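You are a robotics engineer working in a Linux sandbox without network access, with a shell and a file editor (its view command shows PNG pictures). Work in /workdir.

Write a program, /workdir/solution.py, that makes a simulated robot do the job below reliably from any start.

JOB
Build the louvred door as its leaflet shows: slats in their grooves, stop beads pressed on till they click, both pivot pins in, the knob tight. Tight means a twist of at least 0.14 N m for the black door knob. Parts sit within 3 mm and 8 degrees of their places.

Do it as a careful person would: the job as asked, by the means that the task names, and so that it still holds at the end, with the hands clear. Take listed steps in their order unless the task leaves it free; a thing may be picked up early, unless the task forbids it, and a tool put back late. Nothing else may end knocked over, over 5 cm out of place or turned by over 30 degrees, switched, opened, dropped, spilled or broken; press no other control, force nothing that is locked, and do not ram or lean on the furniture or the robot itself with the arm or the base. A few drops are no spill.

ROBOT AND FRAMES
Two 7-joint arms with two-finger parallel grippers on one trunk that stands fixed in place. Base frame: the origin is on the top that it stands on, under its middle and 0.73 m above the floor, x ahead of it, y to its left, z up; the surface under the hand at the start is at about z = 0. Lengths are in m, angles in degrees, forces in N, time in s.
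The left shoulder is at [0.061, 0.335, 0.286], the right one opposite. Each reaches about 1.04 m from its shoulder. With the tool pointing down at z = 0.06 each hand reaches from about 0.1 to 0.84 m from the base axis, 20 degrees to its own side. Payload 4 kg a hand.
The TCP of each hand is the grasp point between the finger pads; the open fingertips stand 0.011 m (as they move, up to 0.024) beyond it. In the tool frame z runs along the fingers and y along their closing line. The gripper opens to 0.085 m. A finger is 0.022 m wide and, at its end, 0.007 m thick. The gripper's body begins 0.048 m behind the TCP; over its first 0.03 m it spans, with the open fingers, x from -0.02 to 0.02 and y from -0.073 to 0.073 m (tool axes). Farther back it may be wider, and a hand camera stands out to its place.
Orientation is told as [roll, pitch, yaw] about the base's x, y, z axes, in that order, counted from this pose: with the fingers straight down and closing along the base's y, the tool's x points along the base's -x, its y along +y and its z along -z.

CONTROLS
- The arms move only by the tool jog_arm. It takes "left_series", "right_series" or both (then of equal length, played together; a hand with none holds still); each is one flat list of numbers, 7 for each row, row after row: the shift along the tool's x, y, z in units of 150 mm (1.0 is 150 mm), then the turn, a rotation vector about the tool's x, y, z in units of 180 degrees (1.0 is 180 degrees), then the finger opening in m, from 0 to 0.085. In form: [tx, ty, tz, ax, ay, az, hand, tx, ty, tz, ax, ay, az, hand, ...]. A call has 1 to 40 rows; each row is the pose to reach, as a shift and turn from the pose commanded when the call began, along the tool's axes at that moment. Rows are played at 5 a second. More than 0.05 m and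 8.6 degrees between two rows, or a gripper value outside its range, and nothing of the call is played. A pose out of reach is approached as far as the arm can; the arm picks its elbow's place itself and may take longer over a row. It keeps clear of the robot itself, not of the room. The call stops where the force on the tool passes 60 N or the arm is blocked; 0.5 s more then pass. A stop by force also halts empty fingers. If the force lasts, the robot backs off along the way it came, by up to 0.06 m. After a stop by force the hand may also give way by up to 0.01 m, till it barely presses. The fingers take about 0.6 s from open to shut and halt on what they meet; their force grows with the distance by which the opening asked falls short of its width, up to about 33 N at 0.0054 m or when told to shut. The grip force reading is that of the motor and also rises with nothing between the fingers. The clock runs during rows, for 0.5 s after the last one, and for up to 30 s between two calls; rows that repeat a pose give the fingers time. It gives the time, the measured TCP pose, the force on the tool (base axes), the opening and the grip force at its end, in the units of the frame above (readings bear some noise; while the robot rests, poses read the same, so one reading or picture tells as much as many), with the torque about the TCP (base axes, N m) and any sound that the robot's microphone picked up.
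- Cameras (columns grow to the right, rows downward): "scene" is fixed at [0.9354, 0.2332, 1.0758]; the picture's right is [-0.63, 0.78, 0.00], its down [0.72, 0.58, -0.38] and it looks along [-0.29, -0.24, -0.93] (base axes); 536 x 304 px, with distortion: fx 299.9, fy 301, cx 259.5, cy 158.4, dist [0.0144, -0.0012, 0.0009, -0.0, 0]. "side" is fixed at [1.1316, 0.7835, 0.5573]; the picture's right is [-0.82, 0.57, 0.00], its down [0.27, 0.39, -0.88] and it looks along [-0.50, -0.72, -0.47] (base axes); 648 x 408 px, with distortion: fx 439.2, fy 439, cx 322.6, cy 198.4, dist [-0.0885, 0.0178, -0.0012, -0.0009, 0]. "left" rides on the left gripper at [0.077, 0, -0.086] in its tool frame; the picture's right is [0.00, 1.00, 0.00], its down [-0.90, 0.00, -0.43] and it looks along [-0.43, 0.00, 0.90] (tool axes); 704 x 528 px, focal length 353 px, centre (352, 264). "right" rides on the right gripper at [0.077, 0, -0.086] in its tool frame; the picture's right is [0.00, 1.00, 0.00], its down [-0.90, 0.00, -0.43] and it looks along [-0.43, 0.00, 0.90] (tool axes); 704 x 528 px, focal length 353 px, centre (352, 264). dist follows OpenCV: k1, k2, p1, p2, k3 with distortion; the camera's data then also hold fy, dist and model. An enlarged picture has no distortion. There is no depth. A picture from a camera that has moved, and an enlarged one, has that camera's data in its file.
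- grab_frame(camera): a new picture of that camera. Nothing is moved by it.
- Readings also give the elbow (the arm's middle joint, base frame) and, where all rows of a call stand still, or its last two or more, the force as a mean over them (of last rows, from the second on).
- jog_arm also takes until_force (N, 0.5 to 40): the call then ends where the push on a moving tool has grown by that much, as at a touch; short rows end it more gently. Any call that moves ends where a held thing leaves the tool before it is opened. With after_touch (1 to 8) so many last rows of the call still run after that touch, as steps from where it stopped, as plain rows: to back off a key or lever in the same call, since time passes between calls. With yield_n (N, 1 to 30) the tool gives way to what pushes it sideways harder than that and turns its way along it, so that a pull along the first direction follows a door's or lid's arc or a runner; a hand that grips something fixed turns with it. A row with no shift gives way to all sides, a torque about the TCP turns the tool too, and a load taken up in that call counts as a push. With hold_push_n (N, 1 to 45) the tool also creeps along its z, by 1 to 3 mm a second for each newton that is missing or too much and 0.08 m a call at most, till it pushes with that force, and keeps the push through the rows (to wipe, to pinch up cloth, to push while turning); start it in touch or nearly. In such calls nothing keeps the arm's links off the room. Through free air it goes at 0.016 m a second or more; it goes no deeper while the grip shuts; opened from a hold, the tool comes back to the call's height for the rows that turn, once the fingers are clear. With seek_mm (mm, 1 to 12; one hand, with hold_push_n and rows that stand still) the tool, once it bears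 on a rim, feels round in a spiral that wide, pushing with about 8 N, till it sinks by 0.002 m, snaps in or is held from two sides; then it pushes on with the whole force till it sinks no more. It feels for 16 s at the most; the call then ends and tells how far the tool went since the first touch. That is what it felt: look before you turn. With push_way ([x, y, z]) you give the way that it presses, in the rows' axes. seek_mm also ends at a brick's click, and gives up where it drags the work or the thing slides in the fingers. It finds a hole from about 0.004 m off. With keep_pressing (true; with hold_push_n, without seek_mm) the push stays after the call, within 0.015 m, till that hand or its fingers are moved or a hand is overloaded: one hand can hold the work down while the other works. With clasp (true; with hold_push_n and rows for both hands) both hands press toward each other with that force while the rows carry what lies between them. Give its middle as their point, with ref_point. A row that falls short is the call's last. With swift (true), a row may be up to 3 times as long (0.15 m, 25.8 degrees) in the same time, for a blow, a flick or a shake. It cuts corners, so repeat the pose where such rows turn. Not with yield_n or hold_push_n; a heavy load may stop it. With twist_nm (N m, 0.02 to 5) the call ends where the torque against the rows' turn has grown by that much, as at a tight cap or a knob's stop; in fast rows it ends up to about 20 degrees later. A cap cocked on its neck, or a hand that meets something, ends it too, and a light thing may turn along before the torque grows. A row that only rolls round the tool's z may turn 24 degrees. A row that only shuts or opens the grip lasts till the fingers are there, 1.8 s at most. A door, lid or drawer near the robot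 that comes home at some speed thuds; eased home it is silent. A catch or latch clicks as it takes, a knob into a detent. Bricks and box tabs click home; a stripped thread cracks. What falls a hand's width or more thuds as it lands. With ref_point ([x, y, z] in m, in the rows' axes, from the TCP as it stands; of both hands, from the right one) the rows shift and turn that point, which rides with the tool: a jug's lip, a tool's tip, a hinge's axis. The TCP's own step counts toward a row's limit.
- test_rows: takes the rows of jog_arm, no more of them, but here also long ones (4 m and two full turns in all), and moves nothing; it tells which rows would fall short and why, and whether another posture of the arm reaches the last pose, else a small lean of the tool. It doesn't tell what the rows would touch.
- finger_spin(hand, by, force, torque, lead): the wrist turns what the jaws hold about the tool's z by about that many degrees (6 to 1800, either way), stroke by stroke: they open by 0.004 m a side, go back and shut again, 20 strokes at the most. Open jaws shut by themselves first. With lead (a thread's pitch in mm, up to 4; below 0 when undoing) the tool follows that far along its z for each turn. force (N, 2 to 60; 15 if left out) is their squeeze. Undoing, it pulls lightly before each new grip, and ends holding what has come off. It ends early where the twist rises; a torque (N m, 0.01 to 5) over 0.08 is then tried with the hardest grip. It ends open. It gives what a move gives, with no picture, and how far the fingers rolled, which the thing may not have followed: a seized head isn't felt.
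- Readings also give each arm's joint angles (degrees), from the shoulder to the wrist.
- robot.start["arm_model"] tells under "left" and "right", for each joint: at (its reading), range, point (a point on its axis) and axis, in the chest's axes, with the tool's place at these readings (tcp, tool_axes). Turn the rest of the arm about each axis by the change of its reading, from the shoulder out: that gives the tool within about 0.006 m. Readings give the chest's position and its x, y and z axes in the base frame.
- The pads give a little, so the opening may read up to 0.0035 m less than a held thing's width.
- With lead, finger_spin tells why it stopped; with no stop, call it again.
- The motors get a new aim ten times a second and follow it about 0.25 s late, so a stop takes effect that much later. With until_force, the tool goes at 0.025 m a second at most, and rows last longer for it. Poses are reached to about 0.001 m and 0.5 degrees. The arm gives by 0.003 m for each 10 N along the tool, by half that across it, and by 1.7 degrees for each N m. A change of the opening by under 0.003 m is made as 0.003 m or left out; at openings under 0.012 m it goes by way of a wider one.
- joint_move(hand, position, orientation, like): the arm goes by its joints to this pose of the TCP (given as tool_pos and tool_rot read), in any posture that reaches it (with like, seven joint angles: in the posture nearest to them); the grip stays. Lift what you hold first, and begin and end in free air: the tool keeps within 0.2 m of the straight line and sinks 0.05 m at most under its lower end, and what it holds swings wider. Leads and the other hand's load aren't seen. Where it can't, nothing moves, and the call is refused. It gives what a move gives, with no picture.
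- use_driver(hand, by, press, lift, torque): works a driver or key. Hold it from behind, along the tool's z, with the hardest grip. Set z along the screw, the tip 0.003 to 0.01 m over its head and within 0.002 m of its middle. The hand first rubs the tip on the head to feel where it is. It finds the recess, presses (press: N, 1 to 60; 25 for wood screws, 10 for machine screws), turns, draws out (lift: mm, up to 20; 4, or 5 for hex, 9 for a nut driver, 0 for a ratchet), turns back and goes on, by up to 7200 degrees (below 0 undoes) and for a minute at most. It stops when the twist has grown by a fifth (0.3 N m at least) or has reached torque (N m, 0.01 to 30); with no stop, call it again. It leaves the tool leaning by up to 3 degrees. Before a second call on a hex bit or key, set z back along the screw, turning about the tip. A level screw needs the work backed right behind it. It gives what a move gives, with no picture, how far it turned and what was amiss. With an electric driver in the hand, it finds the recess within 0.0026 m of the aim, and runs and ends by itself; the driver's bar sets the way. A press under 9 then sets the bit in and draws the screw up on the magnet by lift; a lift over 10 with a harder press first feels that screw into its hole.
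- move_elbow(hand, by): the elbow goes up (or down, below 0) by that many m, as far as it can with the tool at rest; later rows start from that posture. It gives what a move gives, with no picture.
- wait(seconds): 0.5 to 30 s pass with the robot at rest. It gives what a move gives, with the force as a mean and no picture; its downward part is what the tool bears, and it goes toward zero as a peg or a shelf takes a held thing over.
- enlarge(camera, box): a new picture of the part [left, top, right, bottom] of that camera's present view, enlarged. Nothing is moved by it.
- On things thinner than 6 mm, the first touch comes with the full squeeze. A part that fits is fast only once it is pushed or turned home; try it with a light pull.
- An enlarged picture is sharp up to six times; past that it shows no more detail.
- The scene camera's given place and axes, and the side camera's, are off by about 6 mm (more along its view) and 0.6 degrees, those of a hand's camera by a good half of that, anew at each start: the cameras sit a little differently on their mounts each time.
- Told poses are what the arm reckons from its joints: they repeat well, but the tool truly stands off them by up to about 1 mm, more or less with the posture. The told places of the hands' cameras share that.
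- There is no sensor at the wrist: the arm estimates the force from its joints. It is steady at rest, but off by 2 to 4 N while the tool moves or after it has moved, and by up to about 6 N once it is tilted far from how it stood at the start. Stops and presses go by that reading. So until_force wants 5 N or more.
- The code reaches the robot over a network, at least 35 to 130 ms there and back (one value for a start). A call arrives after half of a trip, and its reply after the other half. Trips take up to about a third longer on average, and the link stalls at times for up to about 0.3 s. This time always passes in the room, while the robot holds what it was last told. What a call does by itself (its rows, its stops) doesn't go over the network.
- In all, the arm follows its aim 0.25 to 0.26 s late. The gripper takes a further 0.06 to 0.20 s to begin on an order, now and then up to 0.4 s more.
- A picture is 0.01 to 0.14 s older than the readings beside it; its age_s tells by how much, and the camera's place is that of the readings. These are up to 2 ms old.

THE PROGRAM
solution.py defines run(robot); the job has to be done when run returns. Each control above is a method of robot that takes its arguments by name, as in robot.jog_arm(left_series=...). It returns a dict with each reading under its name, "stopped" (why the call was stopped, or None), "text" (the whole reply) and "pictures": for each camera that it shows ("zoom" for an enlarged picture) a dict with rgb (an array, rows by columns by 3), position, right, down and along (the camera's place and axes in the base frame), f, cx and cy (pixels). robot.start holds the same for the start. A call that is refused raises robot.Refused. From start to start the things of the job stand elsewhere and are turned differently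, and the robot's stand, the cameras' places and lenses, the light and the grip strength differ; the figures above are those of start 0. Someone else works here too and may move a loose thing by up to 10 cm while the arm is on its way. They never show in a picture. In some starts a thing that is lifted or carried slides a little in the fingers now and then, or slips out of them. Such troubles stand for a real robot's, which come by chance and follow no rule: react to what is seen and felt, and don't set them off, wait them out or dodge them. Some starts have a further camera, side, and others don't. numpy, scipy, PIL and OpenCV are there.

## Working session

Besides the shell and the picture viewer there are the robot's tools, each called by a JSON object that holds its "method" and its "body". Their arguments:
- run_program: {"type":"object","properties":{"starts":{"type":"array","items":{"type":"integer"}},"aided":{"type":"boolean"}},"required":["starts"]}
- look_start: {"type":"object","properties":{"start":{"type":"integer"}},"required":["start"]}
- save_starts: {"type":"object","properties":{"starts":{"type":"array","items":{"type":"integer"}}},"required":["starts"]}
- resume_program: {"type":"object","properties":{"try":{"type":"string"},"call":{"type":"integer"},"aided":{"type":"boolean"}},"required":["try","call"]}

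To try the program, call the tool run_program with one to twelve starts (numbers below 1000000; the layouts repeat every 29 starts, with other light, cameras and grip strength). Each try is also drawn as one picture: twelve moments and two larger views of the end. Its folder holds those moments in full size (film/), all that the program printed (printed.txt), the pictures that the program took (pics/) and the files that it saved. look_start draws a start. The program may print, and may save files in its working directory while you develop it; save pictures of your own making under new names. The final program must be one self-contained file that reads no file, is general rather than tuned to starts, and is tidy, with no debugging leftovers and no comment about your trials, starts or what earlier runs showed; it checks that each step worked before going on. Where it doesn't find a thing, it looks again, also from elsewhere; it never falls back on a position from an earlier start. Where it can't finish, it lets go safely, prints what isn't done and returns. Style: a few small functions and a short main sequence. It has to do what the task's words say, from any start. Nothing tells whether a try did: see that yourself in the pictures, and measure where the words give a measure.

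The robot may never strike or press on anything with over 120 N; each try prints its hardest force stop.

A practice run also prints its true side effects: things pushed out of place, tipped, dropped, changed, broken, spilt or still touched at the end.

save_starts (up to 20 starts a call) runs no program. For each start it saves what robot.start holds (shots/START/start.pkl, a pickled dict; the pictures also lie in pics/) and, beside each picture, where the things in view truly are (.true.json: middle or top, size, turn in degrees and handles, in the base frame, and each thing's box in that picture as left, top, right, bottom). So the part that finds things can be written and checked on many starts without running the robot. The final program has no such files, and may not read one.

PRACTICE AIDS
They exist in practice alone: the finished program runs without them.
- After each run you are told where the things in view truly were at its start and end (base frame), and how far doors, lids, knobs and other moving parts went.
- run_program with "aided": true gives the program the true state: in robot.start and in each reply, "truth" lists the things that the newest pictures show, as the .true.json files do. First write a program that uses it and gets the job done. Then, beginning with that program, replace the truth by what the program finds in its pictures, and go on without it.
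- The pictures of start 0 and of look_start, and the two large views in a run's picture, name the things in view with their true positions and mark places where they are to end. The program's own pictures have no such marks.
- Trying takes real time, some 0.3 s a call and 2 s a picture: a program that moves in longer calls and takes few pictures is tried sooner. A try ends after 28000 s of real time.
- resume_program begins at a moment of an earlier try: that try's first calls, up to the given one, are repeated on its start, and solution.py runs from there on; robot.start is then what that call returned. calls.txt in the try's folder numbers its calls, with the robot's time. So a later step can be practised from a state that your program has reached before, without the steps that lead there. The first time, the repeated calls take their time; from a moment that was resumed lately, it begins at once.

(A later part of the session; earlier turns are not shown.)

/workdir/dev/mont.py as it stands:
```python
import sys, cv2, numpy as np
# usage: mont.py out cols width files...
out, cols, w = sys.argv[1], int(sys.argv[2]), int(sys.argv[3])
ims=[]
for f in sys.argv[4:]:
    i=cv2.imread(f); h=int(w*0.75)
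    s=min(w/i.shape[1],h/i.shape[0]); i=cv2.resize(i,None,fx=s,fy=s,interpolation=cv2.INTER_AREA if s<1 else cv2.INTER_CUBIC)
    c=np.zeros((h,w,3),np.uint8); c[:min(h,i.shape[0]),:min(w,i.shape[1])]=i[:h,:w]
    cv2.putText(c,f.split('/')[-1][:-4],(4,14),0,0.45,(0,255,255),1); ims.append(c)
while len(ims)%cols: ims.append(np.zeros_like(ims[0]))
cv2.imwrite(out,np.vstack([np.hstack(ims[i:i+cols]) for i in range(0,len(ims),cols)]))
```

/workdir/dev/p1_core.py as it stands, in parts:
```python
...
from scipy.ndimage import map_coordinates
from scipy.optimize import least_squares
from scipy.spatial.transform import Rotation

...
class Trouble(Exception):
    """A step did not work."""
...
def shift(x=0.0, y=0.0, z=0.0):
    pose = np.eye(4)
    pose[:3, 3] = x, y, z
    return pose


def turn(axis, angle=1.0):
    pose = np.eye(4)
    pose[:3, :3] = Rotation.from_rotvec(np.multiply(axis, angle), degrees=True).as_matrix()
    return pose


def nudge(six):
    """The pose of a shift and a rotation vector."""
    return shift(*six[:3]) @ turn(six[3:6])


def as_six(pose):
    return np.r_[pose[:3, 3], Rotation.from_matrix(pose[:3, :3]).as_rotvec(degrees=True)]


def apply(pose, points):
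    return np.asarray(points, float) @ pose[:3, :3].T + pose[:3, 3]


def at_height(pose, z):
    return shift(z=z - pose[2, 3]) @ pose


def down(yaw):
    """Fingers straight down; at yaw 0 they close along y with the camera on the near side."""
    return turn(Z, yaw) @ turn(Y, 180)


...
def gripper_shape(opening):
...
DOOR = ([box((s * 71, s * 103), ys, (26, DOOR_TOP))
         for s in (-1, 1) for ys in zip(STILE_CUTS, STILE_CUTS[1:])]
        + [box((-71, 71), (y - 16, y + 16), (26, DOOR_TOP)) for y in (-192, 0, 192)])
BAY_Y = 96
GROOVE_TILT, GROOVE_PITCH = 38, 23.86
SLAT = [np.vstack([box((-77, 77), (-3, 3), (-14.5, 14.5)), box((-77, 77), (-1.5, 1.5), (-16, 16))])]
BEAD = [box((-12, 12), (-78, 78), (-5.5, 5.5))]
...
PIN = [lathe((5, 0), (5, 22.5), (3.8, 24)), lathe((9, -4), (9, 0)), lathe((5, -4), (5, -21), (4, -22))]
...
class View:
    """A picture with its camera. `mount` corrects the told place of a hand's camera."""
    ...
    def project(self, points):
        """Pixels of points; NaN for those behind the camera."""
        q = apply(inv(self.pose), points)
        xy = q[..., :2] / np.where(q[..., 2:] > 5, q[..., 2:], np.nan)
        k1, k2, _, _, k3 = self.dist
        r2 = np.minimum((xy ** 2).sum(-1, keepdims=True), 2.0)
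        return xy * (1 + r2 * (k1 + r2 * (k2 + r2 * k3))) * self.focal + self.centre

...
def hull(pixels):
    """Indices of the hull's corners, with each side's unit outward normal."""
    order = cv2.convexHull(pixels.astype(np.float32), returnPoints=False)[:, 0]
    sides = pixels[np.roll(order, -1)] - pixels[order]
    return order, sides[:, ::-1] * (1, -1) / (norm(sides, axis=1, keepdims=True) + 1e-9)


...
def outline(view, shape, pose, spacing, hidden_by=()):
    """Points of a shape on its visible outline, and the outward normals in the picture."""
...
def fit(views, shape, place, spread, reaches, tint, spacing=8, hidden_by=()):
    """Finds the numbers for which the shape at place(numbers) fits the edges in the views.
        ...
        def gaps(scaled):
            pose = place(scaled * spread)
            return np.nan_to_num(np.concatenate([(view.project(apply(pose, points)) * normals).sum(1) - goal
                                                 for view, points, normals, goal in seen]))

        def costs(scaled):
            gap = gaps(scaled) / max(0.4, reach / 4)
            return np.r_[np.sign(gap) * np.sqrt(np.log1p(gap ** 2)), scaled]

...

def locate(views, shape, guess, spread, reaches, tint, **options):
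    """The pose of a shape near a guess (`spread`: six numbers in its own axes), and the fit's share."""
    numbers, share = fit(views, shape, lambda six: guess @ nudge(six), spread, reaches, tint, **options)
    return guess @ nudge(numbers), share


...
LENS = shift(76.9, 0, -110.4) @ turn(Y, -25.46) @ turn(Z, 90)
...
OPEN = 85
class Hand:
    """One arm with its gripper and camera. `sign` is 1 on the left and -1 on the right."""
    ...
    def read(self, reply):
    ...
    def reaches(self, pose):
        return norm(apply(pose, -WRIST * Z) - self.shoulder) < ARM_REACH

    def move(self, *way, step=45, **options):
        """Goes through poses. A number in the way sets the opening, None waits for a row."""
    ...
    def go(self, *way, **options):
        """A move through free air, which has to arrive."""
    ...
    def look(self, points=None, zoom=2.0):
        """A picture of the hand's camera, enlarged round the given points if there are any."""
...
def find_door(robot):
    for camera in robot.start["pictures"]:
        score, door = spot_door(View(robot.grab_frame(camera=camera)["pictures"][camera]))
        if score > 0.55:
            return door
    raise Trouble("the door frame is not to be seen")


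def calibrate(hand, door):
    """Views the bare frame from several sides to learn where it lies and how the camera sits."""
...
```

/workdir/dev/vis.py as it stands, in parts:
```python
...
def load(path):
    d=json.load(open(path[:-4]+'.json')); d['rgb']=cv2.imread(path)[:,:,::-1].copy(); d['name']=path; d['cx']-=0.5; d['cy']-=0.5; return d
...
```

```bash
cd /workdir; cat > dev/p2_slats.py <<'EOF'


def sight_door(hand, view, hidden_by=()):
    """Refreshes the door's pose from a picture near the work, where the arm's errors are the same."""
    door, share = locate([view], DOOR, hand.door, (1, 1, 0.7, 0.03, 0.03, 0.15), (5, 2.5), whiteness,
                         hidden_by=hidden_by)
    log('door', as_six(inv(hand.door) @ door), share)
    if share > 0.4:
        hand.door = door


def park(hand):
    pose = hand.door @ shift(-40, hand.sign * 420, 220) @ down(180)
    hand.go(OPEN, at_height(hand.pose, max(hand.pose[2, 3], 130)), pose)


# ---------------------------------------------------------------- slats

def rack_slot(hand, k):
    return hand.door @ shift(-30, hand.sign * (256 + 30 * k), 28)


def groove(hand, k):
    """The pose of a slat that is home."""
    return hand.door @ shift(0, hand.sign * BAY_Y + (k - 2.5) * GROOVE_PITCH, 43.3) @ turn(X, -GROOVE_TILT)


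def slat_grip(hand, k):
    """The hand in the slat's axes, off the middle to clear the stud, leaning as far as reach needs."""
    for lean in range(0, 45, 3):
        grip = shift(-22, 0, 6 + lean / 8) @ turn(Y, -lean) @ down(180)
        if hand.reaches(shift(z=22) @ groove(hand, k) @ shift(z=46) @ grip):
            return grip
    raise Trouble("a groove is out of reach")


def fit_slat(hand, k):
    grip = slat_grip(hand, k)
    slat = rack_slot(hand, k)
    hand.go(at_height(hand.pose, max(hand.pose[2, 3], 105)), 20, slat @ shift(z=72) @ grip, slat @ shift(z=35) @ grip)
    view = hand.look()
    found, share = locate([view], SLAT, slat, (3, 1, 0.3, 1, 0.05, 0.5), (8, 4, 2), whiteness, spacing=4)
    log('rack', k, as_six(inv(slat) @ found), share)
    slat = found
    hand.go(slat @ grip, None, step=12)
    hand.move(0)
    held = inv(hand.pose) @ slat
    log('grip', hand.opening, as_six(inv(grip) @ inv(held)))
    ready = lambda: groove(hand, k) @ shift(1, 0, 46) @ turn(Y, -3) @ inv(held)
    hand.go(slat @ shift(z=72) @ grip, shift(z=22) @ ready(), ready())
    view = hand.look()
    sight_door(hand, view, [apply(hand.pose @ held, SLAT[0])])
    zoom = hand.look(apply(hand.pose @ held, [(77, 0, 16), (10, 0, 16)]), 2)
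    for v in (view, zoom):
        found, share = locate([v], SLAT, hand.pose @ held, (3, 0.3, 3, 0.1, 4, 0.2), (8, 4, 2), None, spacing=4)
        log('held', as_six(inv(hand.pose @ held) @ found), share)
    save(f'ready_{hand.side}{k}', dict(view=view, zoom=zoom, pose=hand.pose, held=held, door=hand.door, k=k))
    lowest = min(apply(inv(held), [(-11, 0, 0), (11, 0, 0)])[:, 2])
    last = (31.6 if k == 5 else 27.6) - lowest
    way = [groove(hand, k) @ shift(dx, 0, lift) @ turn(Y, -tilt) @ inv(held)
           for dx, lift, tilt in ((1, 37.5, 3), (-2, 36.5, 3), (-2, 31.5, 1.5), (0, last, 0))]
    hand.move(way[0], None, way[1], None, way[2], way[3], step=3, until_force=25)
    log('in', last, as_six(inv(way[3]) @ hand.pose), hand.force)
    view = hand.look()
    found, share = locate([view], SLAT, hand.pose @ held, (3, 0.3, 3, 0.1, 4, 0.2), (8, 4, 2), None, spacing=4)
    log('held', as_six(inv(hand.pose @ held) @ found), share)
    save(f'in_{hand.side}{k}', dict(view=view, pose=hand.pose, held=held, door=hand.door, k=k))
    hand.move(11, None, None)
    back = groove(hand, k) @ shift(0, 0, 55) @ inv(held)
    hand.go(back, shift(0, -25, 10) @ back)
    save(f'out_{hand.side}{k}', dict(view=hand.look(), pose=hand.pose, door=hand.door, k=k))
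EOF
cat > dev/hook.py <<'EOF'


import pickle, time as _time
np.set_printoptions(precision=2, suppress=True, linewidth=200)
def log(*a): print(*[round(float(v), 2) if isinstance(v, (float, np.floating)) else v for v in a])
def save(name, d):
    d = dict(d)
    for k, v in d.items():
        if isinstance(v, View):
            d[k] = dict(v.__dict__); d[k]['rgb'] = v.rgb.astype(np.float16)
    pickle.dump(d, open(name + '.pkl', 'wb'))
_move = Hand.move
def _logged(self, *way, **kw):
    r = _move(self, *way, **kw)
    extra = [l for l in r['text'].split('\n') if not l.startswith(('left_', 'right_', 'time', 'chest', 'left joints', 'right joints'))]
    if extra or r['stopped']: print('   !', self.side, r['time'], r['stopped'], extra, self.force)
    return r
Hand.move = _logged
def keep(hands, name='state'):
    pickle.dump([(h.mount, h.door, h.bias, h.grip) for h in hands], open(name + '.pkl', 'wb'))
def restore(robot, path):
    st = pickle.load(open(path, 'rb')); s0 = pickle.load(open('/workdir/shots/0/start.pkl', 'rb'))
    robot.start.setdefault('arm_model', s0['arm_model'])
    robot.start['pictures'] = {**s0['pictures'], **robot.start.get('pictures', {})}
    hands = [Hand(robot, 'left'), Hand(robot, 'right')]
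    for h, s in zip(hands, st): h.mount, h.door, h.bias, h.grip = s
    return hands
EOF
cat > dev/run_a.py <<'EOF'


def run(robot):
    left, right = hands = Hand(robot, "left"), Hand(robot, "right")
    door = find_door(robot)
    log('coarse', as_six(door))
    left.go(door @ shift(-100, 420, 250) @ down(0))
    for hand in (right, left):
        calibrate(hand, door)
        log(hand.side, 'mount', as_six(hand.mount), 'door', as_six(hand.door), 'bias', hand.bias)
        if hand is right: park(hand)
    for hand in hands:
        for k in range(6):
            fit_slat(hand, k)
        hand.go(at_height(hand.pose, 130), hand.door @ shift(-20, hand.sign * 96, 150) @ down(180))
        hand.look()
        park(hand)
    keep(hands)
EOF
cat dev/p1_core.py dev/p2_slats.py dev/hook.py dev/run_a.py > solution.py
```

```text
(no output)
```

{"method": "run_program", "body": {"starts": [0]}}

```text
start 0: the program ran to its end; ended at 224 s after 174 calls; force stops 0; side effects: none; picture: runs/007_start0/film.png
truly, at the start (base frame, m): white louvre slat middle [0.555, -0.196, 0.028], turned 180.0 degrees; white louvre slat middle [0.555, -0.226, 0.028], turned 180.0 degrees; white louvre slat middle [0.555, -0.256, 0.028], turned 180.0 degrees; white louvre slat middle [0.555, -0.286, 0.028], turned 180.0 degrees; white louvre slat middle [0.555, -0.316, 0.028], turned 180.0 degrees; white louvre slat middle [0.555, -0.346, 0.028], turned 180.0 degrees; white louvre slat middle [0.555, 0.316, 0.028], turned 180.0 degrees; white louvre slat middle [0.555, 0.346, 0.028], turned 180.0 degrees; white louvre slat middle [0.555, 0.376, 0.028], turned 180.0 degrees; white louvre slat middle [0.555, 0.406, 0.028], turned 180.0 degrees; white louvre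 slat middle [0.555, 0.436, 0.028], turned 180.0 degrees; white louvre slat middle [0.555, 0.466, 0.028], turned 180.0 degrees; pivot pin middle [0.691, -0.274, 0.029], turned 0.0 degrees; pivot pin middle [0.691, 0.394, 0.029], turned 180.0 degrees; green stop bead middle [0.765, -0.26, 0.025], turned 90.0 degrees; green stop bead middle [0.765, -0.065, 0.025], turned 90.0 degrees
truly, at the end (base frame, m): white louvre slat middle [0.585, -0.097, 0.043], turned 90.0 degrees; white louvre slat middle [0.585, -0.073, 0.043], turned 90.0 degrees; white louvre slat middle [0.584, -0.049, 0.043], turned 90.0 degrees; white louvre slat middle [0.584, -0.025, 0.043], turned 90.0 degrees; white louvre slat middle [0.584, -0.001, 0.043], turned 90.0 degrees; white louvre slat middle [0.584, 0.023, 0.043], turned 90.0 degrees; white louvre slat middle [0.584, 0.095, 0.043], turned 90.0 degrees; white louvre slat middle [0.584, 0.119, 0.043], turned 90.0 degrees; white louvre slat middle [0.584, 0.143, 0.043], turned 90.0 degrees; white louvre slat middle [0.584, 0.167, 0.043], turned 90.0 degrees; white louvre slat middle [0.583, 0.191, 0.043], turned 90.0 degrees; white louvre slat middle [0.584, 0.215, 0.043], turned 90.0 degrees; pivot pin middle [0.691, -0.274, 0.029], turned 0.0 degrees; pivot pin middle [0.691, 0.394, 0.029], turned 180.0 degrees; green stop bead middle [0.765, -0.26, 0.025], turned 90.0 degrees; green stop bead middle [0.765, -0.065, 0.025], turned 90.0 degrees
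held [ 1.31 -0.21  2.    0.   -0.4   0.32] 0.96
rack 5 [ 2.65  0.96  0.51 -0.18 -0.01 -0.09] 0.97
grip 6.1 [ 0.36  0.87  0.6  -0.16  0.19  0.27]
door [-0.06 -0.35 -0.55  0.    0.01 -0.04] 0.7
held [  1.18  -0.54  14.09   0.01 -10.63   0.34] 0.72
held [ 0.31  0.71  6.93 -0.02  2.42 -0.08] 0.92
in 26.24 [-0.24 -0.47  0.23 -0.08 -0.27 -0.31] [1.9 0.4 4.1]
held [ 2.89 -0.89  2.39  0.02 -0.52 -0.03] 0.98
rack 0 [-1.15 -0.28  0.05 -0.02  0.   -0.06] 1.0
grip 6.1 [-0.25  0.1  -0.47 -0.08  0.03 -0.12]
door [-0.07 -1.38 -0.03 -0.01 -0.01 -0.  ] 0.99
held [ 9.94  0.08  6.9   0.17 -0.06  0.16] 0.97
held [-5.7   0.36  7.74 -0.    0.34  0.14] 0.86
in 21.13 [ 0.04 -0.46  0.39 -0.01 -0.19  0.04] [ 0.7 -1.9  2.1]
held [ 1.35 -0.2   0.04 -0.07  2.03 -0.18] 0.97
rack 1 [-0.39  1.55  0.28  0.31  0.   -0.01] 1.0
grip 6.1 [-0.42  0.7  -0.38 -0.2   0.12  0.22]
door [-0.35 -0.43 -0.01 -0.   -0.01 -0.04] 0.83
held [ 5.22 -0.54  5.36  0.09 -0.92 -0.05] 0.96
held [ 5.02 -0.5   8.26 -0.09 22.27 -0.27] 0.7
in 21.24 [-0.1  -0.41  0.25  0.01 -0.    0.12] [-0.6 -1.3  0.8]
held [ 2.3  -0.73  1.84  0.07  1.38 -0.15] 0.92
rack 2 [0.19 1.58 0.3  0.74 0.01 0.05] 1.0
grip 6.1 [-0.2   0.55  0.19 -0.33 -0.09 -0.05]
door [-0.07  0.48  0.3  -0.03 -0.01  0.02] 0.95
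held [ 4.13 -0.43  3.31  0.12  0.43  0.11] 0.84
held [-2.2  -0.33  4.72  0.1   0.25  0.16] 0.95
in 22.2 [-0.41  0.33 -0.21  0.22 -0.24 -0.07] [ 0.6 -0.3  0.7]
held [ 0.2  -0.96 -1.36 -0.16  2.77 -0.05] 0.85
rack 3 [0.28 1.47 0.19 0.43 0.   0.02] 1.0
grip 6.1 [ 0.11  0.2  -0.23 -0.05 -0.3  -0.24]
door [ 0.38 -0.37 -0.08 -0.05 -0.01 -0.04] 0.83
held [-0.12 -0.22 -0.99 -0.17  0.83  0.17] 0.98
held [ 3.71 -0.35 -2.6  -0.16  1.83  0.15] 0.97
in 21.89 [-0.11  0.63  0.46 -0.04  0.    0.31] [ 0.4 -0.9  0.9]
held [ 2.54 -0.13  1.26 -0.01  0.94  0.24] 0.88
rack 4 [ 0.05  0.71 -0.42  0.43 -0.01  0.13] 1.0
grip 6.1 [-0.31  0.39  0.78  0.07 -0.12 -0.11]
door [ 0.18 -0.04 -0.27 -0.03 -0.    0.02] 0.72
held [-1.04 -0.07  2.2   0.38 -3.42  0.52] 0.8
held [-1.89  0.04  7.01  0.3   2.97  0.19] 0.97
in 23.39 [ 0.36  0.32 -0.26  0.28 -0.28  0.  ] [-0.7 -0.1  0.2]
held [ 0.29 -0.53 -0.08  0.05 -0.18  0.16] 0.89
rack 5 [-0.38  1.7   0.15  0.56  0.   -0.  ] 1.0
grip 6.1 [ 0.55 -0.34 -0.13  0.13  0.29  0.3 ]
door [ 0.46 -0.72 -0.21  0.03  0.   -0.03] 0.61
held [ 0.28  0.33  0.99  0.07 -0.24 -0.14] 0.82
held [-0.71  0.33  3.85  0.    2.38 -0.27] 0.99
in 26.51 [-0.53  0.54  0.65 -0.18 -0.01 -0.34] [-0.2 -0.1  1.4]
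held [-1.41  0.17  1.23  0.14 -2.87 -0.08] 0.92
```

```bash
cd /workdir; head -32 runs/007_start0/printed.txt; ls runs/007_start0 | head -8; cat > dev/dv.py <<'EOF'
import sys,glob,pickle,json,time; sys.path.insert(0,'/workdir/dev')
import builtins
src=''.join(open(f).read() for f in sorted(glob.glob('/workdir/dev/p[0-9]_*.py')))
exec(src)
np.set_printoptions(precision=2,suppress=True,linewidth=200)
def log(*a): print(*[round(float(v), 2) if isinstance(v, (float, np.floating)) else v for v in a])
def save(*a): pass
def rd(f):
    d=pickle.load(open(f,'rb'))
    for k,v in d.items():
        if isinstance(v,dict) and 'rgb' in v:
            w=View.__new__(View); w.__dict__.update(v); w.rgb=w.rgb.astype(np.float32); d[k]=w
    return d
def pic(f):
    d=json.load(open(f[:-4]+'.json')); d['rgb']=cv2.imread(f)[:,:,::-1].copy(); return d
def draw(view,items,crop=None,s=2,spacing=6,blockers=False):
    im=cv2.resize(np.clip(view.rgb,0,255).astype(np.uint8)[:,:,::-1].copy(),None,fx=s,fy=s,interpolation=cv2.INTER_CUBIC)
    for (shape,pose,*hid),col in zip(items,[(0,0,255),(0,255,0),(255,0,0),(0,255,255)]*9):
        p,n=outline(view,shape,pose,spacing,*hid)
        for u in view.project(apply(pose,p)): cv2.circle(im,tuple(int(round(v)) for v in (u+.5)*s-.5),1,col,-1)
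    if blockers:
        for b in view.blockers:
            q=view.project(b); q=q[np.isfinite(q[:,0])]; cv2.polylines(im,[((q[hull(q)[0]]+.5)*s).astype(np.int32)],True,(255,255,0))
    if crop: im=im[int(crop[1]*s):int(crop[3]*s),int(crop[0]*s):int(crop[2]*s)]
    return im
def sheet(ims,cols,out='/workdir/m.png'):
    h=max(i.shape[0] for i in ims); w=max(i.shape[1] for i in ims)
    ims=[np.pad(i,((0,h-i.shape[0]),(0,w-i.shape[1]),(0,0))) for i in ims]
    while len(ims)%cols: ims.append(np.zeros_like(ims[0]))
    cv2.imwrite(out,np.vstack([np.hstack(ims[i:i+cols]) for i in range(0,len(ims),cols)]))
EOF
python3 - <<'EOF'
exec(open('/workdir/dev/dv.py').read())
ims=[]
for n in ('left1','right1','right5'):
    d=rd(glob.glob(f'/workdir/runs/007_start0/**/ready_{n}.pkl',recursive=True)[0])
    ims.append(draw(d['view'],[(SLAT,d['pose']@d['held']),(DOOR,d['door'])],s=0.9,blockers=True))
for n in ('left1','right1','right5'):
    d=rd(glob.glob(f'/workdir/runs/007_start0/**/ready_{n}.pkl',recursive=True)[0])
    ims.append(draw(d['zoom'],[(SLAT,d['pose']@d['held'])],s=0.9,spacing=20))
sheet(ims,3)
EOF
```

```text
coarse [594.  64.   0.   0.   0.   0.]
right mount [-4.3  -1.65  2.6  -0.24 -0.14 -0.15] door [585.74  58.73  -1.83   0.1    0.02   0.04] bias [-0.18 -0.45  0.39]
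left mount [-0.56 -2.81  6.18 -0.22 -0.12 -0.03] door [585.84  59.39  -0.91  -0.02   0.11   0.21] bias [ 0.43  0.68 -0.18]
rack 0 [ 0.72  0.53  0.35 -0.07 -0.01  0.05] 1.0
grip 6.1 [-0.61  0.06 -0.45 -0.11  0.1  -0.05]
door [-0.61 -0.23 -0.69 -0.01 -0.02 -0.08] 0.97
held [ 1.83 -0.08  0.88  0.   -0.47  0.31] 0.98
held [-0.01  0.02  1.24 -0.    0.11  0.31] 1.0
in 21.17 [-0.37  0.17 -0.41  0.04 -0.18  0.15] [2.2 1.7 2.1]
held [ 1.75  0.11  1.45 -0.   -0.71  0.28] 0.97
rack 1 [ 0.88  0.17  0.71 -0.15 -0.    0.06] 1.0
grip 6.1 [ 0.27  0.51  0.81  0.29  0.09 -0.11]
door [ 0.42  0.33  0.85 -0.04  0.    0.1 ] 0.85
held [ 2.95 -0.6   2.02  0.02 -0.17  0.33] 0.98
held [ 0.35 -0.54  1.83  0.02  0.65  0.36] 1.0
in 22.43 [ 0.26 -0.19  0.99  0.18  0.01 -0.03] [3.4 0.6 4.4]
held [ 3.46 -0.52  2.19  0.01 -0.41  0.09] 0.95
rack 2 [ 1.55  0.41  0.34 -0.19 -0.01 -0.01] 1.0
grip 6.1 [ 0.31  0.53 -0.52  0.06 -0.12 -0.08]
door [ 0.1   0.08 -0.36  0.02 -0.    0.01] 0.95
held [ 3.38 -0.53  2.71  0.01  0.1   0.34] 0.99
held [ 0.35 -0.53  2.01  0.02  0.7   0.36] 0.99
in 21.11 [-0.24 -0.45 -0.22 -0.01  0.09  0.11] [ 3.7 -0.2  4.8]
held [ 2.13 -0.43  2.38  0.01 -0.54  0.24] 0.95
rack 3 [ 1.56  0.27  0.4  -0.09 -0.01 -0.  ] 1.0
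grip 6.1 [-0.43  0.17  0.89  0.14  0.18  0.34]
door [-0.47 -0.02  0.06  0.    0.    0.1 ] 0.84
held [ 2.42 -0.52  2.16  0.01 -0.3  -0.1 ] 0.99
held [-0.02 -0.34  2.    0.01  1.09 -0.09] 0.99
in 22.53 [ 0.33 -0.16 -0.48  0.01  0.01 -0.26] [ 2.7 -1.3  4. ]
held [ 2.12 -0.26  2.    0.01 -0.54 -0.19] 0.97
rack 4 [ 3.62  0.12  0.69 -0.15 -0.   -0.11] 1.0
calls.txt
film
film.png
in_left0.pkl
in_left1.pkl
in_left2.pkl
in_left3.pkl
in_left4.pkl
```

View /workdir/m.png

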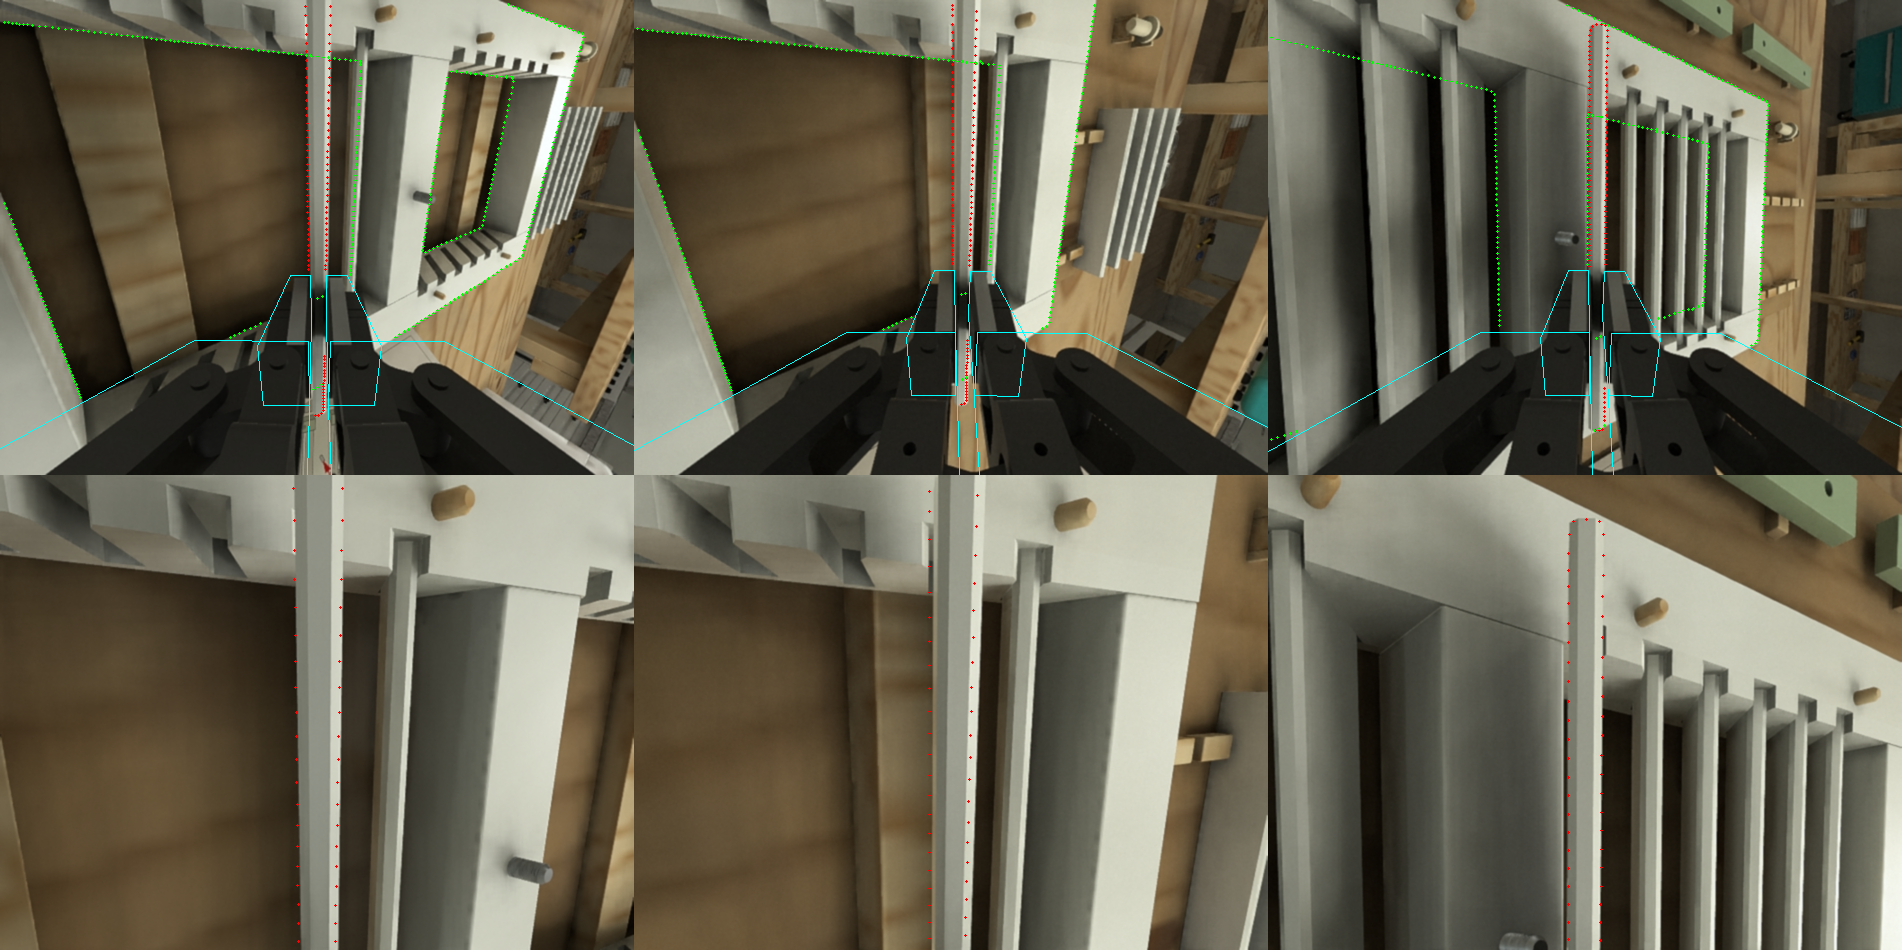

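```bash
cd /workdir; python3 - <<'EOF'
import re
s=open('dev/p1_core.py').read()
old=s[s.index("        def costs(scaled):"):s.index("def locate(")]
new='''        scaled = numbers / spread
        slopes = np.column_stack([gaps(scaled + step) - gaps(scaled - step)
                                  for step in 0.01 * np.eye(len(spread))]) / 0.02
        gap, change, noise = gaps(scaled), np.zeros(len(spread)), max(0.4, reach / 4)
        for _ in range(15):
            weighted = slopes.T / (noise ** 2 + (gap + slopes @ change) ** 2)
            change = -np.linalg.solve(weighted @ slopes + np.eye(len(spread)), weighted @ gap + scaled)
        numbers = (scaled + change) * spread
    return numbers, (np.abs(gaps(scaled + change)) < max(1.0, reaches[-1] / 2.5)).sum() / max(total, 12)


'''
s=s.replace(old,new).replace("from scipy.optimize import least_squares\n","")
open('dev/p1_core.py','w').write(s)
EOF
ls runs/007_start0/pics/*.png | head -18 | xargs -n1 basename | tr '\n' ' '
cat > dev/t2.py <<'EOF'
exec(open('/workdir/dev/dv.py').read())
def cal(files,door,zs=0.5,reaches=(12,6,3,2),verbose=False):
    views=[View(pic(f)) for f in files]
    for v in views: v.blockers=[apply(v.told@inv(LENS),p) for p in gripper_shape(85)]
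    door,_=locate(views,DOOR,door,(20,20,1,0.1,0.1,4),(30,20,12),whiteness,spacing=20)
    door=shift(*door[:2,3])@turn(Z,as_six(door)[5])
    def place(n):
        for v in views: v.pose=v.told@nudge(n[6:])
        return door@nudge(n)
    n,sh=fit(views,DOOR,place,(5,5,zs,0.05,0.05,1)+(4,4,6,.5,.5,.5),reaches,whiteness,spacing=12)
    D=place(n); log('mount',n[6:],'door',as_six(D),sh)
    if verbose:
        for v in views:
            d,sh=locate([v],DOOR,D,(3,3,3,.3,.3,.3),(3,2),whiteness); log('    ',as_six(inv(D)@d),sh)
    return views,D
if __name__=='__main__':
  for side in ('left','right'):
    fs=sorted(glob.glob(f'/workdir/runs/007_start0/pics/*_{side}.png'))[1:6]
    t=time.time(); cal(fs,shift(594,64),verbose=True); print(time.time()-t)
    cal(fs,shift(594,64),zs=0.02)
  fs=[f for f in sorted(glob.glob(f'/workdir/runs/005_start0/pics/*_left.png')) if '069' not in f]
  cal(fs,shift(594,64),verbose=True)
EOF
python3 dev/t2.py
```

```text
000_left.png 000_right.png 000_scene.png 000_side.png 001_scene.png 005_right.png 007_right.png 010_right.png 012_right.png 014_right.png 018_left.png 021_left.png 023_left.png 025_left.png 028_left.png 031_left.png 035_left.png 037_zoom.png mount [-0.47 -2.85  6.49 -0.2  -0.15 -0.01] door [585.83  59.38  -1.22  -0.01   0.02   0.17] 0.93
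     [ 0.11  0.18 -0.04  0.01 -0.22  0.01] 0.96
     [ 0.07 -0.16 -0.39  0.09  0.16 -0.04] 1.0
     [ 0.18  0.3  -0.13 -0.06 -0.15 -0.01] 0.96
     [-0.39  0.49 -0.02 -0.04  0.04 -0.07] 0.94
     [ 0.02 -0.25  0.18 -0.01  0.    0.01] 0.93
0.44063568115234375
mount [-0.39 -2.24  5.47 -0.18 -0.13 -0.01] door [585.83  59.62  -0.03  -0.05   0.02   0.19] 0.86
mount [-4.28 -1.62  2.57 -0.24 -0.14 -0.14] door [585.75  58.73  -1.77   0.12   0.02   0.03] 0.89
     [ 0.21  0.26 -0.25 -0.09 -0.35  0.02] 0.97
     [-0.23 -0.05 -0.69 -0.3  -0.01  0.02] 1.0
     [ 0.42 -0.17  0.08  0.01 -0.14  0.01] 0.96
     [-0.14 -0.37 -0.37 -0.03  0.2   0.03] 0.98
     [-0.01  1.47  0.19 -0.07 -0.11  0.03] 0.96
0.4194662570953369
mount [-4.04 -0.39  0.82 -0.13 -0.23  0.  ] door [585.9   58.9   -0.01   0.06   0.02  -0.16] 0.82
mount [-0.1  -2.44  5.72 -0.21 -0.29  0.21] door [585.65  59.79  -0.48  -0.05  -0.13  -0.04] 0.92
     [-0.1   0.05  0.28  0.11  0.08 -0.01] 0.91
     [-0.09 -0.05 -0.03 -0.04  0.08 -0.04] 0.97
     [-0.02 -0.28 -0.43  0.18 -0.1  -0.03] 0.9
     [-0.02  0.2  -0.14  0.17  0.14 -0.03] 1.0
     [ 0.1   0.35 -0.03  0.01 -0.14  0.01] 0.99
     [-0.02 -0.23 -0.04  0.01 -0.01  0.03] 0.92
     [ 0.17 -0.07  0.03  0.01 -0.05 -0.01] 0.89
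     [-0.01 -0.05  0.09 -0.01 -0.06  0.04] 0.89
     [-0.17 -0.62 -0.2  -0.1   0.2   0.09] 0.82
     [-0.1  -0.14 -0.08 -0.05  0.28 -0.03] 0.88
     [ 0.07 -0.22 -0.03 -0.01  0.19  0.02] 0.81
     [ 0.07  0.    0.23  0.07 -0.06  0.02] 0.92
```

```bash
cd /workdir
cat > dev/p3_beads.py <<'EOF'


# ---------------------------------------------------------------- stop beads

def leaning(hand, pose, headroom=45):
    """The pose, leant back about the door's length by as much as the arm's reach needs."""
    for lean in range(0, 45, 2):
        leant = shift(*pose[:3, 3]) @ turn(hand.door[:3, 1], -lean) @ shift(*-pose[:3, 3]) @ pose
        if hand.reaches(shift(z=headroom) @ leant):
            return leant
    raise Trouble("a place is out of reach")


def fit_bead(hand, y, x):
    s = hand.sign
    bead = hand.door @ shift(180, s * y, 24.5)
    grip = leaning(hand, bead @ shift(z=-3.5) @ down(s * 90), 65)
    log('lean', as_six(inv(down(s * 90)) @ grip))
    hand.go(at_height(hand.pose, max(hand.pose[2, 3], 110)), 50, shift(z=65) @ grip, None, None)
    view = hand.look()
    found, share = locate([view], BEAD, bead, (3, 3, 0.3, 0.05, 0.05, 1), (10, 5, 2), greenness, spacing=5)
    log('bead', as_six(inv(bead) @ found), share)
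    grip = found @ inv(bead) @ grip
    hand.go(shift(z=20) @ grip, grip, None, step=20)
    hand.move(0)
    held = inv(hand.pose) @ found
    log('grip', hand.opening)
    home = lambda: hand.door @ shift(x, s * BAY_Y, 65.5)
    hand.go(shift(z=65) @ grip, home() @ shift(z=25) @ inv(held), home() @ shift(z=14) @ inv(held), None, None)
    view = hand.look()
    sight_door(hand, view, [apply(hand.pose @ held, BEAD[0])])
    found, share = locate([view], BEAD, hand.pose @ held, (2, 3, 3, 4, 4, 0.5), (10, 5, 2), greenness, spacing=5)
    log('held', as_six(inv(hand.pose @ held) @ found), share, hand.opening)
    save(f'bead_{hand.side}{y}', dict(view=view, pose=hand.pose, held=held, door=hand.door))
    for z in (8, 6, 4, 2, 0, -2, -4, -6, -8, -10):
        r = hand.move(home() @ shift(z=z) @ inv(held), step=2, until_force=30)
        log(z, as_six(inv(home()) @ hand.pose @ held), hand.force)
        if r['stopped'] or hand.force[2] > 30: break
    hand.move(40, None)
    hand.go(shift(z=40) @ hand.pose, None, None)
    hand.look()
    press = leaning(hand, home() @ shift(z=5.5) @ down(s * 90))
    hand.go(0, None, None, shift(z=12) @ press)
    hand.move(shift(z=-15) @ press, step=2, until_force=40)
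    log('press', as_six(inv(home()) @ hand.pose), hand.force)
    hand.move(shift(z=40) @ press)


# ---------------------------------------------------------------- pivot pins

def fit_pin(hand):
    s = hand.sign
    pin = hand.door @ shift(106, s * 335, 28.5) @ turn(X, s * 90)
    upright = turn(X, -s * 90)
    grip = upright @ shift(0, s * 3.5, -6) @ down(s * 90)
    hand.go(at_height(hand.pose, max(hand.pose[2, 3], 110)), 36, at_height(pin @ grip, 110), shift(z=35) @ pin @ grip, None, None)
    view = hand.look()
    found, share = locate([view], PIN[:2], pin, (2, 0.5, 3, 0.3, 2, 0.01), (10, 5, 2), whiteness, spacing=3, hidden_by=[])
    log('pin', as_six(inv(pin) @ found), share)
    save(f'pin0_{hand.side}', dict(view=view, pose=hand.pose, pin=pin, door=hand.door))
    pin = found
    hand.go(pin @ grip, None, step=12)
    hand.move(0)
    held = inv(hand.pose) @ pin
    log('grip', hand.opening)
    home = lambda: hand.door @ shift(90.5, s * 208, 43) @ turn(X, s * 90)
    hand.go(shift(z=20) @ pin @ grip, home() @ shift(z=-32) @ inv(held), None, None)
    view = hand.look()
    sight_door(hand, view)
    found, share = locate([view], PIN[:1], hand.pose @ held, (0.5, 3, 3, 5, 3, 0.01), (10, 5, 2), whiteness, spacing=3)
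    log('held', as_six(inv(hand.pose @ held) @ found), share, hand.opening)
    save(f'pin1_{hand.side}', dict(view=view, pose=hand.pose, held=held, door=hand.door))
    for z in (-24, -21, -18, -15, -12, -9):
        r = hand.move(home() @ shift(z=z) @ inv(held), step=2, until_force=30)
        log(z, as_six(inv(home()) @ hand.pose @ held), hand.force)
        if r['stopped']: break
    hand.move(30, None)
    hand.go(shift(z=25) @ hand.pose, None, None)
    hand.look()
    push = home() @ upright @ shift(0, s * 33, -7) @ down(s * 90)
    start = shift(0, s * 22, 0) @ push
    hand.go(shift(z=25) @ start, 0, None, None, start)
    for d in (10, 7, 4, 2, 0, -2, -4, -6, -8):
        r = hand.move(shift(0, s * d, 0) @ push, step=2, until_force=40)
        log(d, as_six(inv(push) @ hand.pose), hand.force)
        if r['stopped'] or abs(hand.force[1]) > 40: break
    hand.move(start)
    hand.go(shift(z=50) @ start, None, None)
    hand.look()
EOF
cat > dev/run_b.py <<'EOF'


def run(robot):
    left, right = hands = restore(robot, '/workdir/runs/007_start0/state.pkl')
    for hand in hands:
        fit_bead(hand, 125, -83)
        fit_bead(hand, 320, 83)
        park(hand)
    for hand in hands:
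        fit_pin(hand)
        park(hand)
    keep(hands)
EOF
cat dev/p[1-3]_*.py dev/hook.py dev/run_b.py > solution.py
```

```text
(no output)
```

{"method": "resume_program", "body": {"try": "007_start0", "call": 174}}

```text
start 0: the program ran to its end; ended at 428 s after 147 calls; force stops 0; side effects: none; picture: runs/008_start0/film.png
truly, at the start (base frame, m): white louvre slat middle [0.555, -0.196, 0.028], turned 180.0 degrees; white louvre slat middle [0.555, -0.226, 0.028], turned 180.0 degrees; white louvre slat middle [0.555, -0.256, 0.028], turned 180.0 degrees; white louvre slat middle [0.555, -0.286, 0.028], turned 180.0 degrees; white louvre slat middle [0.555, -0.316, 0.028], turned 180.0 degrees; white louvre slat middle [0.555, -0.346, 0.028], turned 180.0 degrees; white louvre slat middle [0.555, 0.316, 0.028], turned 180.0 degrees; white louvre slat middle [0.555, 0.346, 0.028], turned 180.0 degrees; white louvre slat middle [0.555, 0.376, 0.028], turned 180.0 degrees; white louvre slat middle [0.555, 0.406, 0.028], turned 180.0 degrees; white louvre slat middle [0.555, 0.436, 0.028], turned 180.0 degrees; white louvre slat middle [0.555, 0.466, 0.028], turned 180.0 degrees; pivot pin middle [0.691, -0.274, 0.029], turned 0.0 degrees; pivot pin middle [0.691, 0.394, 0.029], turned 180.0 degrees; green stop bead middle [0.765, -0.26, 0.025], turned 90.0 degrees; green stop bead middle [0.765, -0.065, 0.025], turned 90.0 degrees
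truly, at the end (base frame, m): white louvre slat middle [0.586, -0.097, 0.043], turned 90.0 degrees; white louvre slat middle [0.586, -0.073, 0.043], turned 90.0 degrees; white louvre slat middle [0.585, -0.049, 0.043], turned 90.0 degrees; white louvre slat middle [0.585, -0.025, 0.043], turned 90.0 degrees; white louvre slat middle [0.585, -0.001, 0.043], turned 90.0 degrees; white louvre slat middle [0.585, 0.023, 0.043], turned 90.0 degrees; white louvre slat middle [0.585, 0.095, 0.043], turned 90.0 degrees; white louvre slat middle [0.585, 0.119, 0.043], turned 90.0 degrees; white louvre slat middle [0.585, 0.143, 0.043], turned 90.0 degrees; white louvre slat middle [0.585, 0.167, 0.043], turned 90.0 degrees; white louvre slat middle [0.584, 0.191, 0.043], turned 90.0 degrees; white louvre slat middle [0.585, 0.215, 0.043], turned 90.0 degrees; pivot pin middle [0.675, -0.148, 0.043], turned -11.0 degrees; pivot pin middle [0.675, 0.267, 0.043], turned -166.0 degrees; green stop bead middle [0.668, -0.037, 0.066], turned 90.0 degrees; green stop bead middle [0.502, -0.039, 0.074], turned 90.0 degrees
4  8.36 -0.07  0.2  -0.11] [-2.2 -2.1 10. ]
2 [ 0.64  0.34  8.27  0.13 -0.6   0.19] [-4.1 -3.  17.7]
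0 [ 0.88  0.34  6.16  0.43  0.1  -0.01] [-6.9 -5.  26.4]
-2 [ 0.99  1.57  0.06  0.23 -0.2  -0.01] [-5.3 -1.8 26.5]
-4 [ 1.03  1.53  0.07  0.13 -0.3  -0.01] [-5.4 -1.9 30.7]
   ! right 345.3 None ['heard: snap'] [-10.1  -5.5  26.1]
press [  0.43   0.07   8.53 127.04 127.14   0.43] [-10.1  -5.5  26.1]
pin [ 2.32  0.4   0.61 -0.09 -0.17  0.  ] 1.0
grip 17.6
door [ 1.42 -0.06 -2.   -0.01 -0.01  0.04] 0.75
held [ 0.16  1.62 -2.54  5.08 -0.06 -0.  ] 0.63 17.6
-24 [  0.31   0.03 -24.29  -0.19   0.19  -0.01] [1.7 0.8 1.1]
-21 [ -0.21   0.73 -20.9   -0.19   0.19  -0.01] [1.1 1.8 0.4]
-18 [ -0.03   1.   -20.76   0.31  -0.21  -0.31] [-0.2  4.5  2.3]
-15 [  0.71   1.2  -19.09   0.41   0.09   0.09] [-0.4  8.7  6. ]
-12 [-0.35  0.22 -7.3  -0.19 -0.01  0.09] [1.9 4.4 5.3]
-9 [-0.33  0.31 -7.03 -0.09 -0.11  0.19] [1.2 1.3 5.4]
10 [-10.58   0.96   1.48  -0.09   0.25  -0.02] [1.3 1.  1.7]
7 [-7.45 -0.09 -0.32  0.31 -0.15 -0.02] [2.1 2.9 1.7]
4 [-2.85  0.33  0.59 -0.39 -0.15 -0.02] [1.9 1.1 1. ]
2 [-2.4  -0.8  -0.81  0.41 -0.05 -0.12] [1.8 1.2 1.3]
0 [ 0.12 -0.08  0.79 -0.09  0.25 -0.02] [2.2 0.5 2.8]
-2 [ 0.91  0.01 -0.71 -0.29 -0.25 -0.12] [2.4 3.3 3.3]
-4 [ 1.   -0.25 -0.41  0.31 -0.05  0.08] [0.9 7.5 3.8]
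-6 [ 0.98 -0.17 -0.61 -0.1  -0.55 -0.42] [ 1.  12.1  4.4]
-8 [ 2.74 -1.13 -0.41  0.31 -0.65 -0.22] [ 1.1 16.7  5.8]
pin [-0.23 -1.04  0.44  0.01 -0.12 -0.  ] 0.95
grip 17.6
door [ 1.63 -1.01 -0.85  0.   -0.01 -0.42] 0.77
held [-0.44 -0.58  4.25 -0.3   0.06 -0.  ] 0.5 17.6
-24 [  0.42  -0.15 -24.6    0.01  -0.04  -0.09] [ 0.  -0.2 -0.1]
-21 [  0.11  -0.35 -20.8    0.     0.06  -0.09] [ 0.1 -1.8  1.3]
-18 [  0.4   -0.54 -19.83  -0.1    0.05  -0.09] [-0.6 -4.   3.1]
-15 [  0.15  -0.66 -13.27   0.11  -0.04  -0.09] [ 0.  -2.4  4. ]
-12 [ -0.44  -0.76 -12.14   0.21   0.06   0.51] [-0.1 -2.4  4.1]
-9 [  0.41  -0.84 -10.46  -0.19   0.06   0.01] [-0.4 -3.3  5.9]
10 [-10.65   0.09  -1.01  -0.27  -0.1    0.34] [-0.7 -4.   0.3]
7 [-8.01  0.75 -0.41  0.03  0.2  -0.16] [-1.1 -5.6  1.4]
4 [-5.52  0.7  -0.11  0.33 -0.3   0.04] [-0.2 -5.3  2.5]
2 [ 1.81 -1.77  1.39 -0.07  0.3  -0.36] [-0.5 -2.   0.9]
0 [-0.37  0.54 -0.71 -0.07  0.3   0.24] [ 0.  -0.2 -0.5]
-2 [ 1.63  0.73  0.19 -0.07 -0.4   0.24] [ 0.1 -0.2 -0.6]
-4 [ 2.56 -0.   -0.01  0.23 -0.1  -0.16] [ 1.2 -2.7  0.1]
-6 [ 2.71  0.22 -0.01 -0.07 -0.2  -0.06] [ 0.6 -7.3  1. ]
-8 [ 2.75  0.86 -0.21 -0.17 -0.6   0.24] [  0.9 -12.3   1.3]
```

```bash
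cd /workdir; head -52 runs/008_start0/printed.txt | cut -c1-200; P=runs/008_start0/pics; ls $P/*.png | wc -l; python3 dev/mont.py m.png 5 380 $(ls $P/*.png | tail -n 20)
```

```text
lean [-185.29 -764.86  -19.05    3.89    0.05   -0.32]
bead [ 0.31 -0.95  0.98 -0.   -0.   -0.1 ] 1.0
grip 24.3
door [-0.54  0.5   0.74  0.01 -0.   -0.06] 0.71
held [-1.    0.13  0.99  0.12  0.05  0.16] 1.0 24.3
8 [0.43 0.29 7.13 0.39 0.1  0.06] [1.8 0.4 1.7]
6 [-0.57 -0.39  6.43 -0.31  0.1  -0.54] [ 2.2 -1.7  0.7]
4 [ 0.59  0.14  4.25 -0.01 -0.3  -0.04] [ 1.5 -1.1  1.5]
2 [0.84 0.41 2.13 0.39 0.1  0.46] [3.3 0.6 1.9]
0 [ 0.28 -0.16  0.24 -0.31 -0.   -0.04] [ 5.2 -0.9  4. ]
-2 [ 0.51  0.15 -0.37 -0.01  0.2  -0.04] [4.2 0.  7.4]
   ! left 242.0 None ['heard: snap'] [ 6.6 -0.5 10.2]
-4 [ 0.61 -0.35 -1.37 -0.01  0.2  -0.04] [ 6.6 -0.5 10.2]
-6 [ 0.65 -0.35 -1.47 -0.01  0.1  -0.04] [ 3.6  1.  19.3]
-8 [ 0.66 -0.32 -1.46  0.09 -0.2  -0.04] [ 1.4  2.2 33. ]
press [  -0.06    0.14    6.07 -126.81  127.39    0.15] [-7.8  4.5 36.3]
lean [-380.6  -763.56  -19.65    1.89    0.04   -0.26]
bead [ 2.08 -1.28  0.76 -0.01 -0.   -0.01] 1.0
grip 24.3
door [-0.49 -0.83  0.94  0.01  0.   -0.02] 0.76
held [-0.35 -0.14 -0.36  0.15  0.73  0.01] 1.0 24.3
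8 [ 0.5   0.27  6.85 -0.12 -0.    0.11] [ 2.3 -2.1  3.4]
6 [-0.4  -0.73  7.35 -0.12 -0.    0.11] [ 3.3 -1.3  2.7]
4 [ 0.01  0.77  2.95 -0.12 -0.    0.11] [ 1.8 -1.8  1.2]
2 [ 0.16  0.77  2.57  0.18 -0.41 -0.39] [ 2.1 -1.9  0.9]
0 [ 0.57 -0.32  1.26  0.18  0.1   0.11] [ 2.2 -1.   3.9]
-2 [ 0.41 -0.36  0.36  0.08 -0.    0.01] [ 2.4 -1.2  7.9]
-4 [ 0.51 -0.45  0.26  0.08 -0.    0.11] [ 1.  -0.6 13.5]
   ! left 272.1 None ['heard: snap'] [-1.5  1.2 19.9]
-6 [ 0.82  0.11 -0.94 -0.02 -0.    0.01] [-1.5  1.2 19.9]
-8 [ 0.69 -0.14 -2.95 -0.42 -0.2   0.01] [-1.1  1.4 26.9]
-10 [ 0.69 -0.2  -3.04 -0.32 -0.2   0.01] [-3.6  2.3 37.1]
press [   1.      0.24    4.76 -126.96  127.05   -0.3 ] [-5.6  4.9 22.2]
lean [-68.82 766.2  -18.89 -10.01   0.     0.03]
bead [-0.09  2.33  0.08 -0.03 -0.01  0.01] 1.0
grip 25.3
door [-1.39  0.06  0.56 -0.01 -0.01  0.04] 0.51
held [-0.67  0.13 -0.27 -0.37  2.28 -0.11] 0.92 25.3
8 [ 0.09  0.47  7.74 -0.01 -0.31 -0.03] [-0.5  0.  -0.2]
6 [ 0.61  0.5   7.48  0.09  0.49 -0.03] [0.2 0.1 1.8]
4 [ 0.33 -0.03  5.45 -0.01 -0.41 -0.03] [-0.5 -0.2  6. ]
2 [ 0.29 -0.03  5.42 -0.01 -0.01 -0.03] [-1.6 -1.4 11.7]
0 [ 0.46  0.    5.23  0.09 -0.21 -0.03] [-4.2 -3.1 20.4]
-2 [ 0.73  0.34  2.65  0.19 -0.41 -0.03] [-6.6 -5.  29.8]
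-4 [ 0.81  0.44  2.31 -0.11  0.19  0.07] [-7.  -6.6 41.1]
   ! right 316.3 stopped in row 14 (right hand): the force on the tool changed by as much as was asked; the commanded pose now lies on the row's line, as far along as the tool got ["stopped in row 14 
press [  0.57   0.02  14.81 127.03 127.45  -0.12] [-0.2 -0.3  2.1]
lean [-263.64  764.92  -19.53   -2.02   -0.01   -0.01]
bead [ 0.39  2.61 -0.07  0.03 -0.    0.03] 1.0
grip 24.0
door [-0.22  0.64 -0.59  0.   -0.    0.05] 0.55
held [-0.08 -0.11 -0.67 -0.16 -0.18  0.04] 1.0 24.0
20
```

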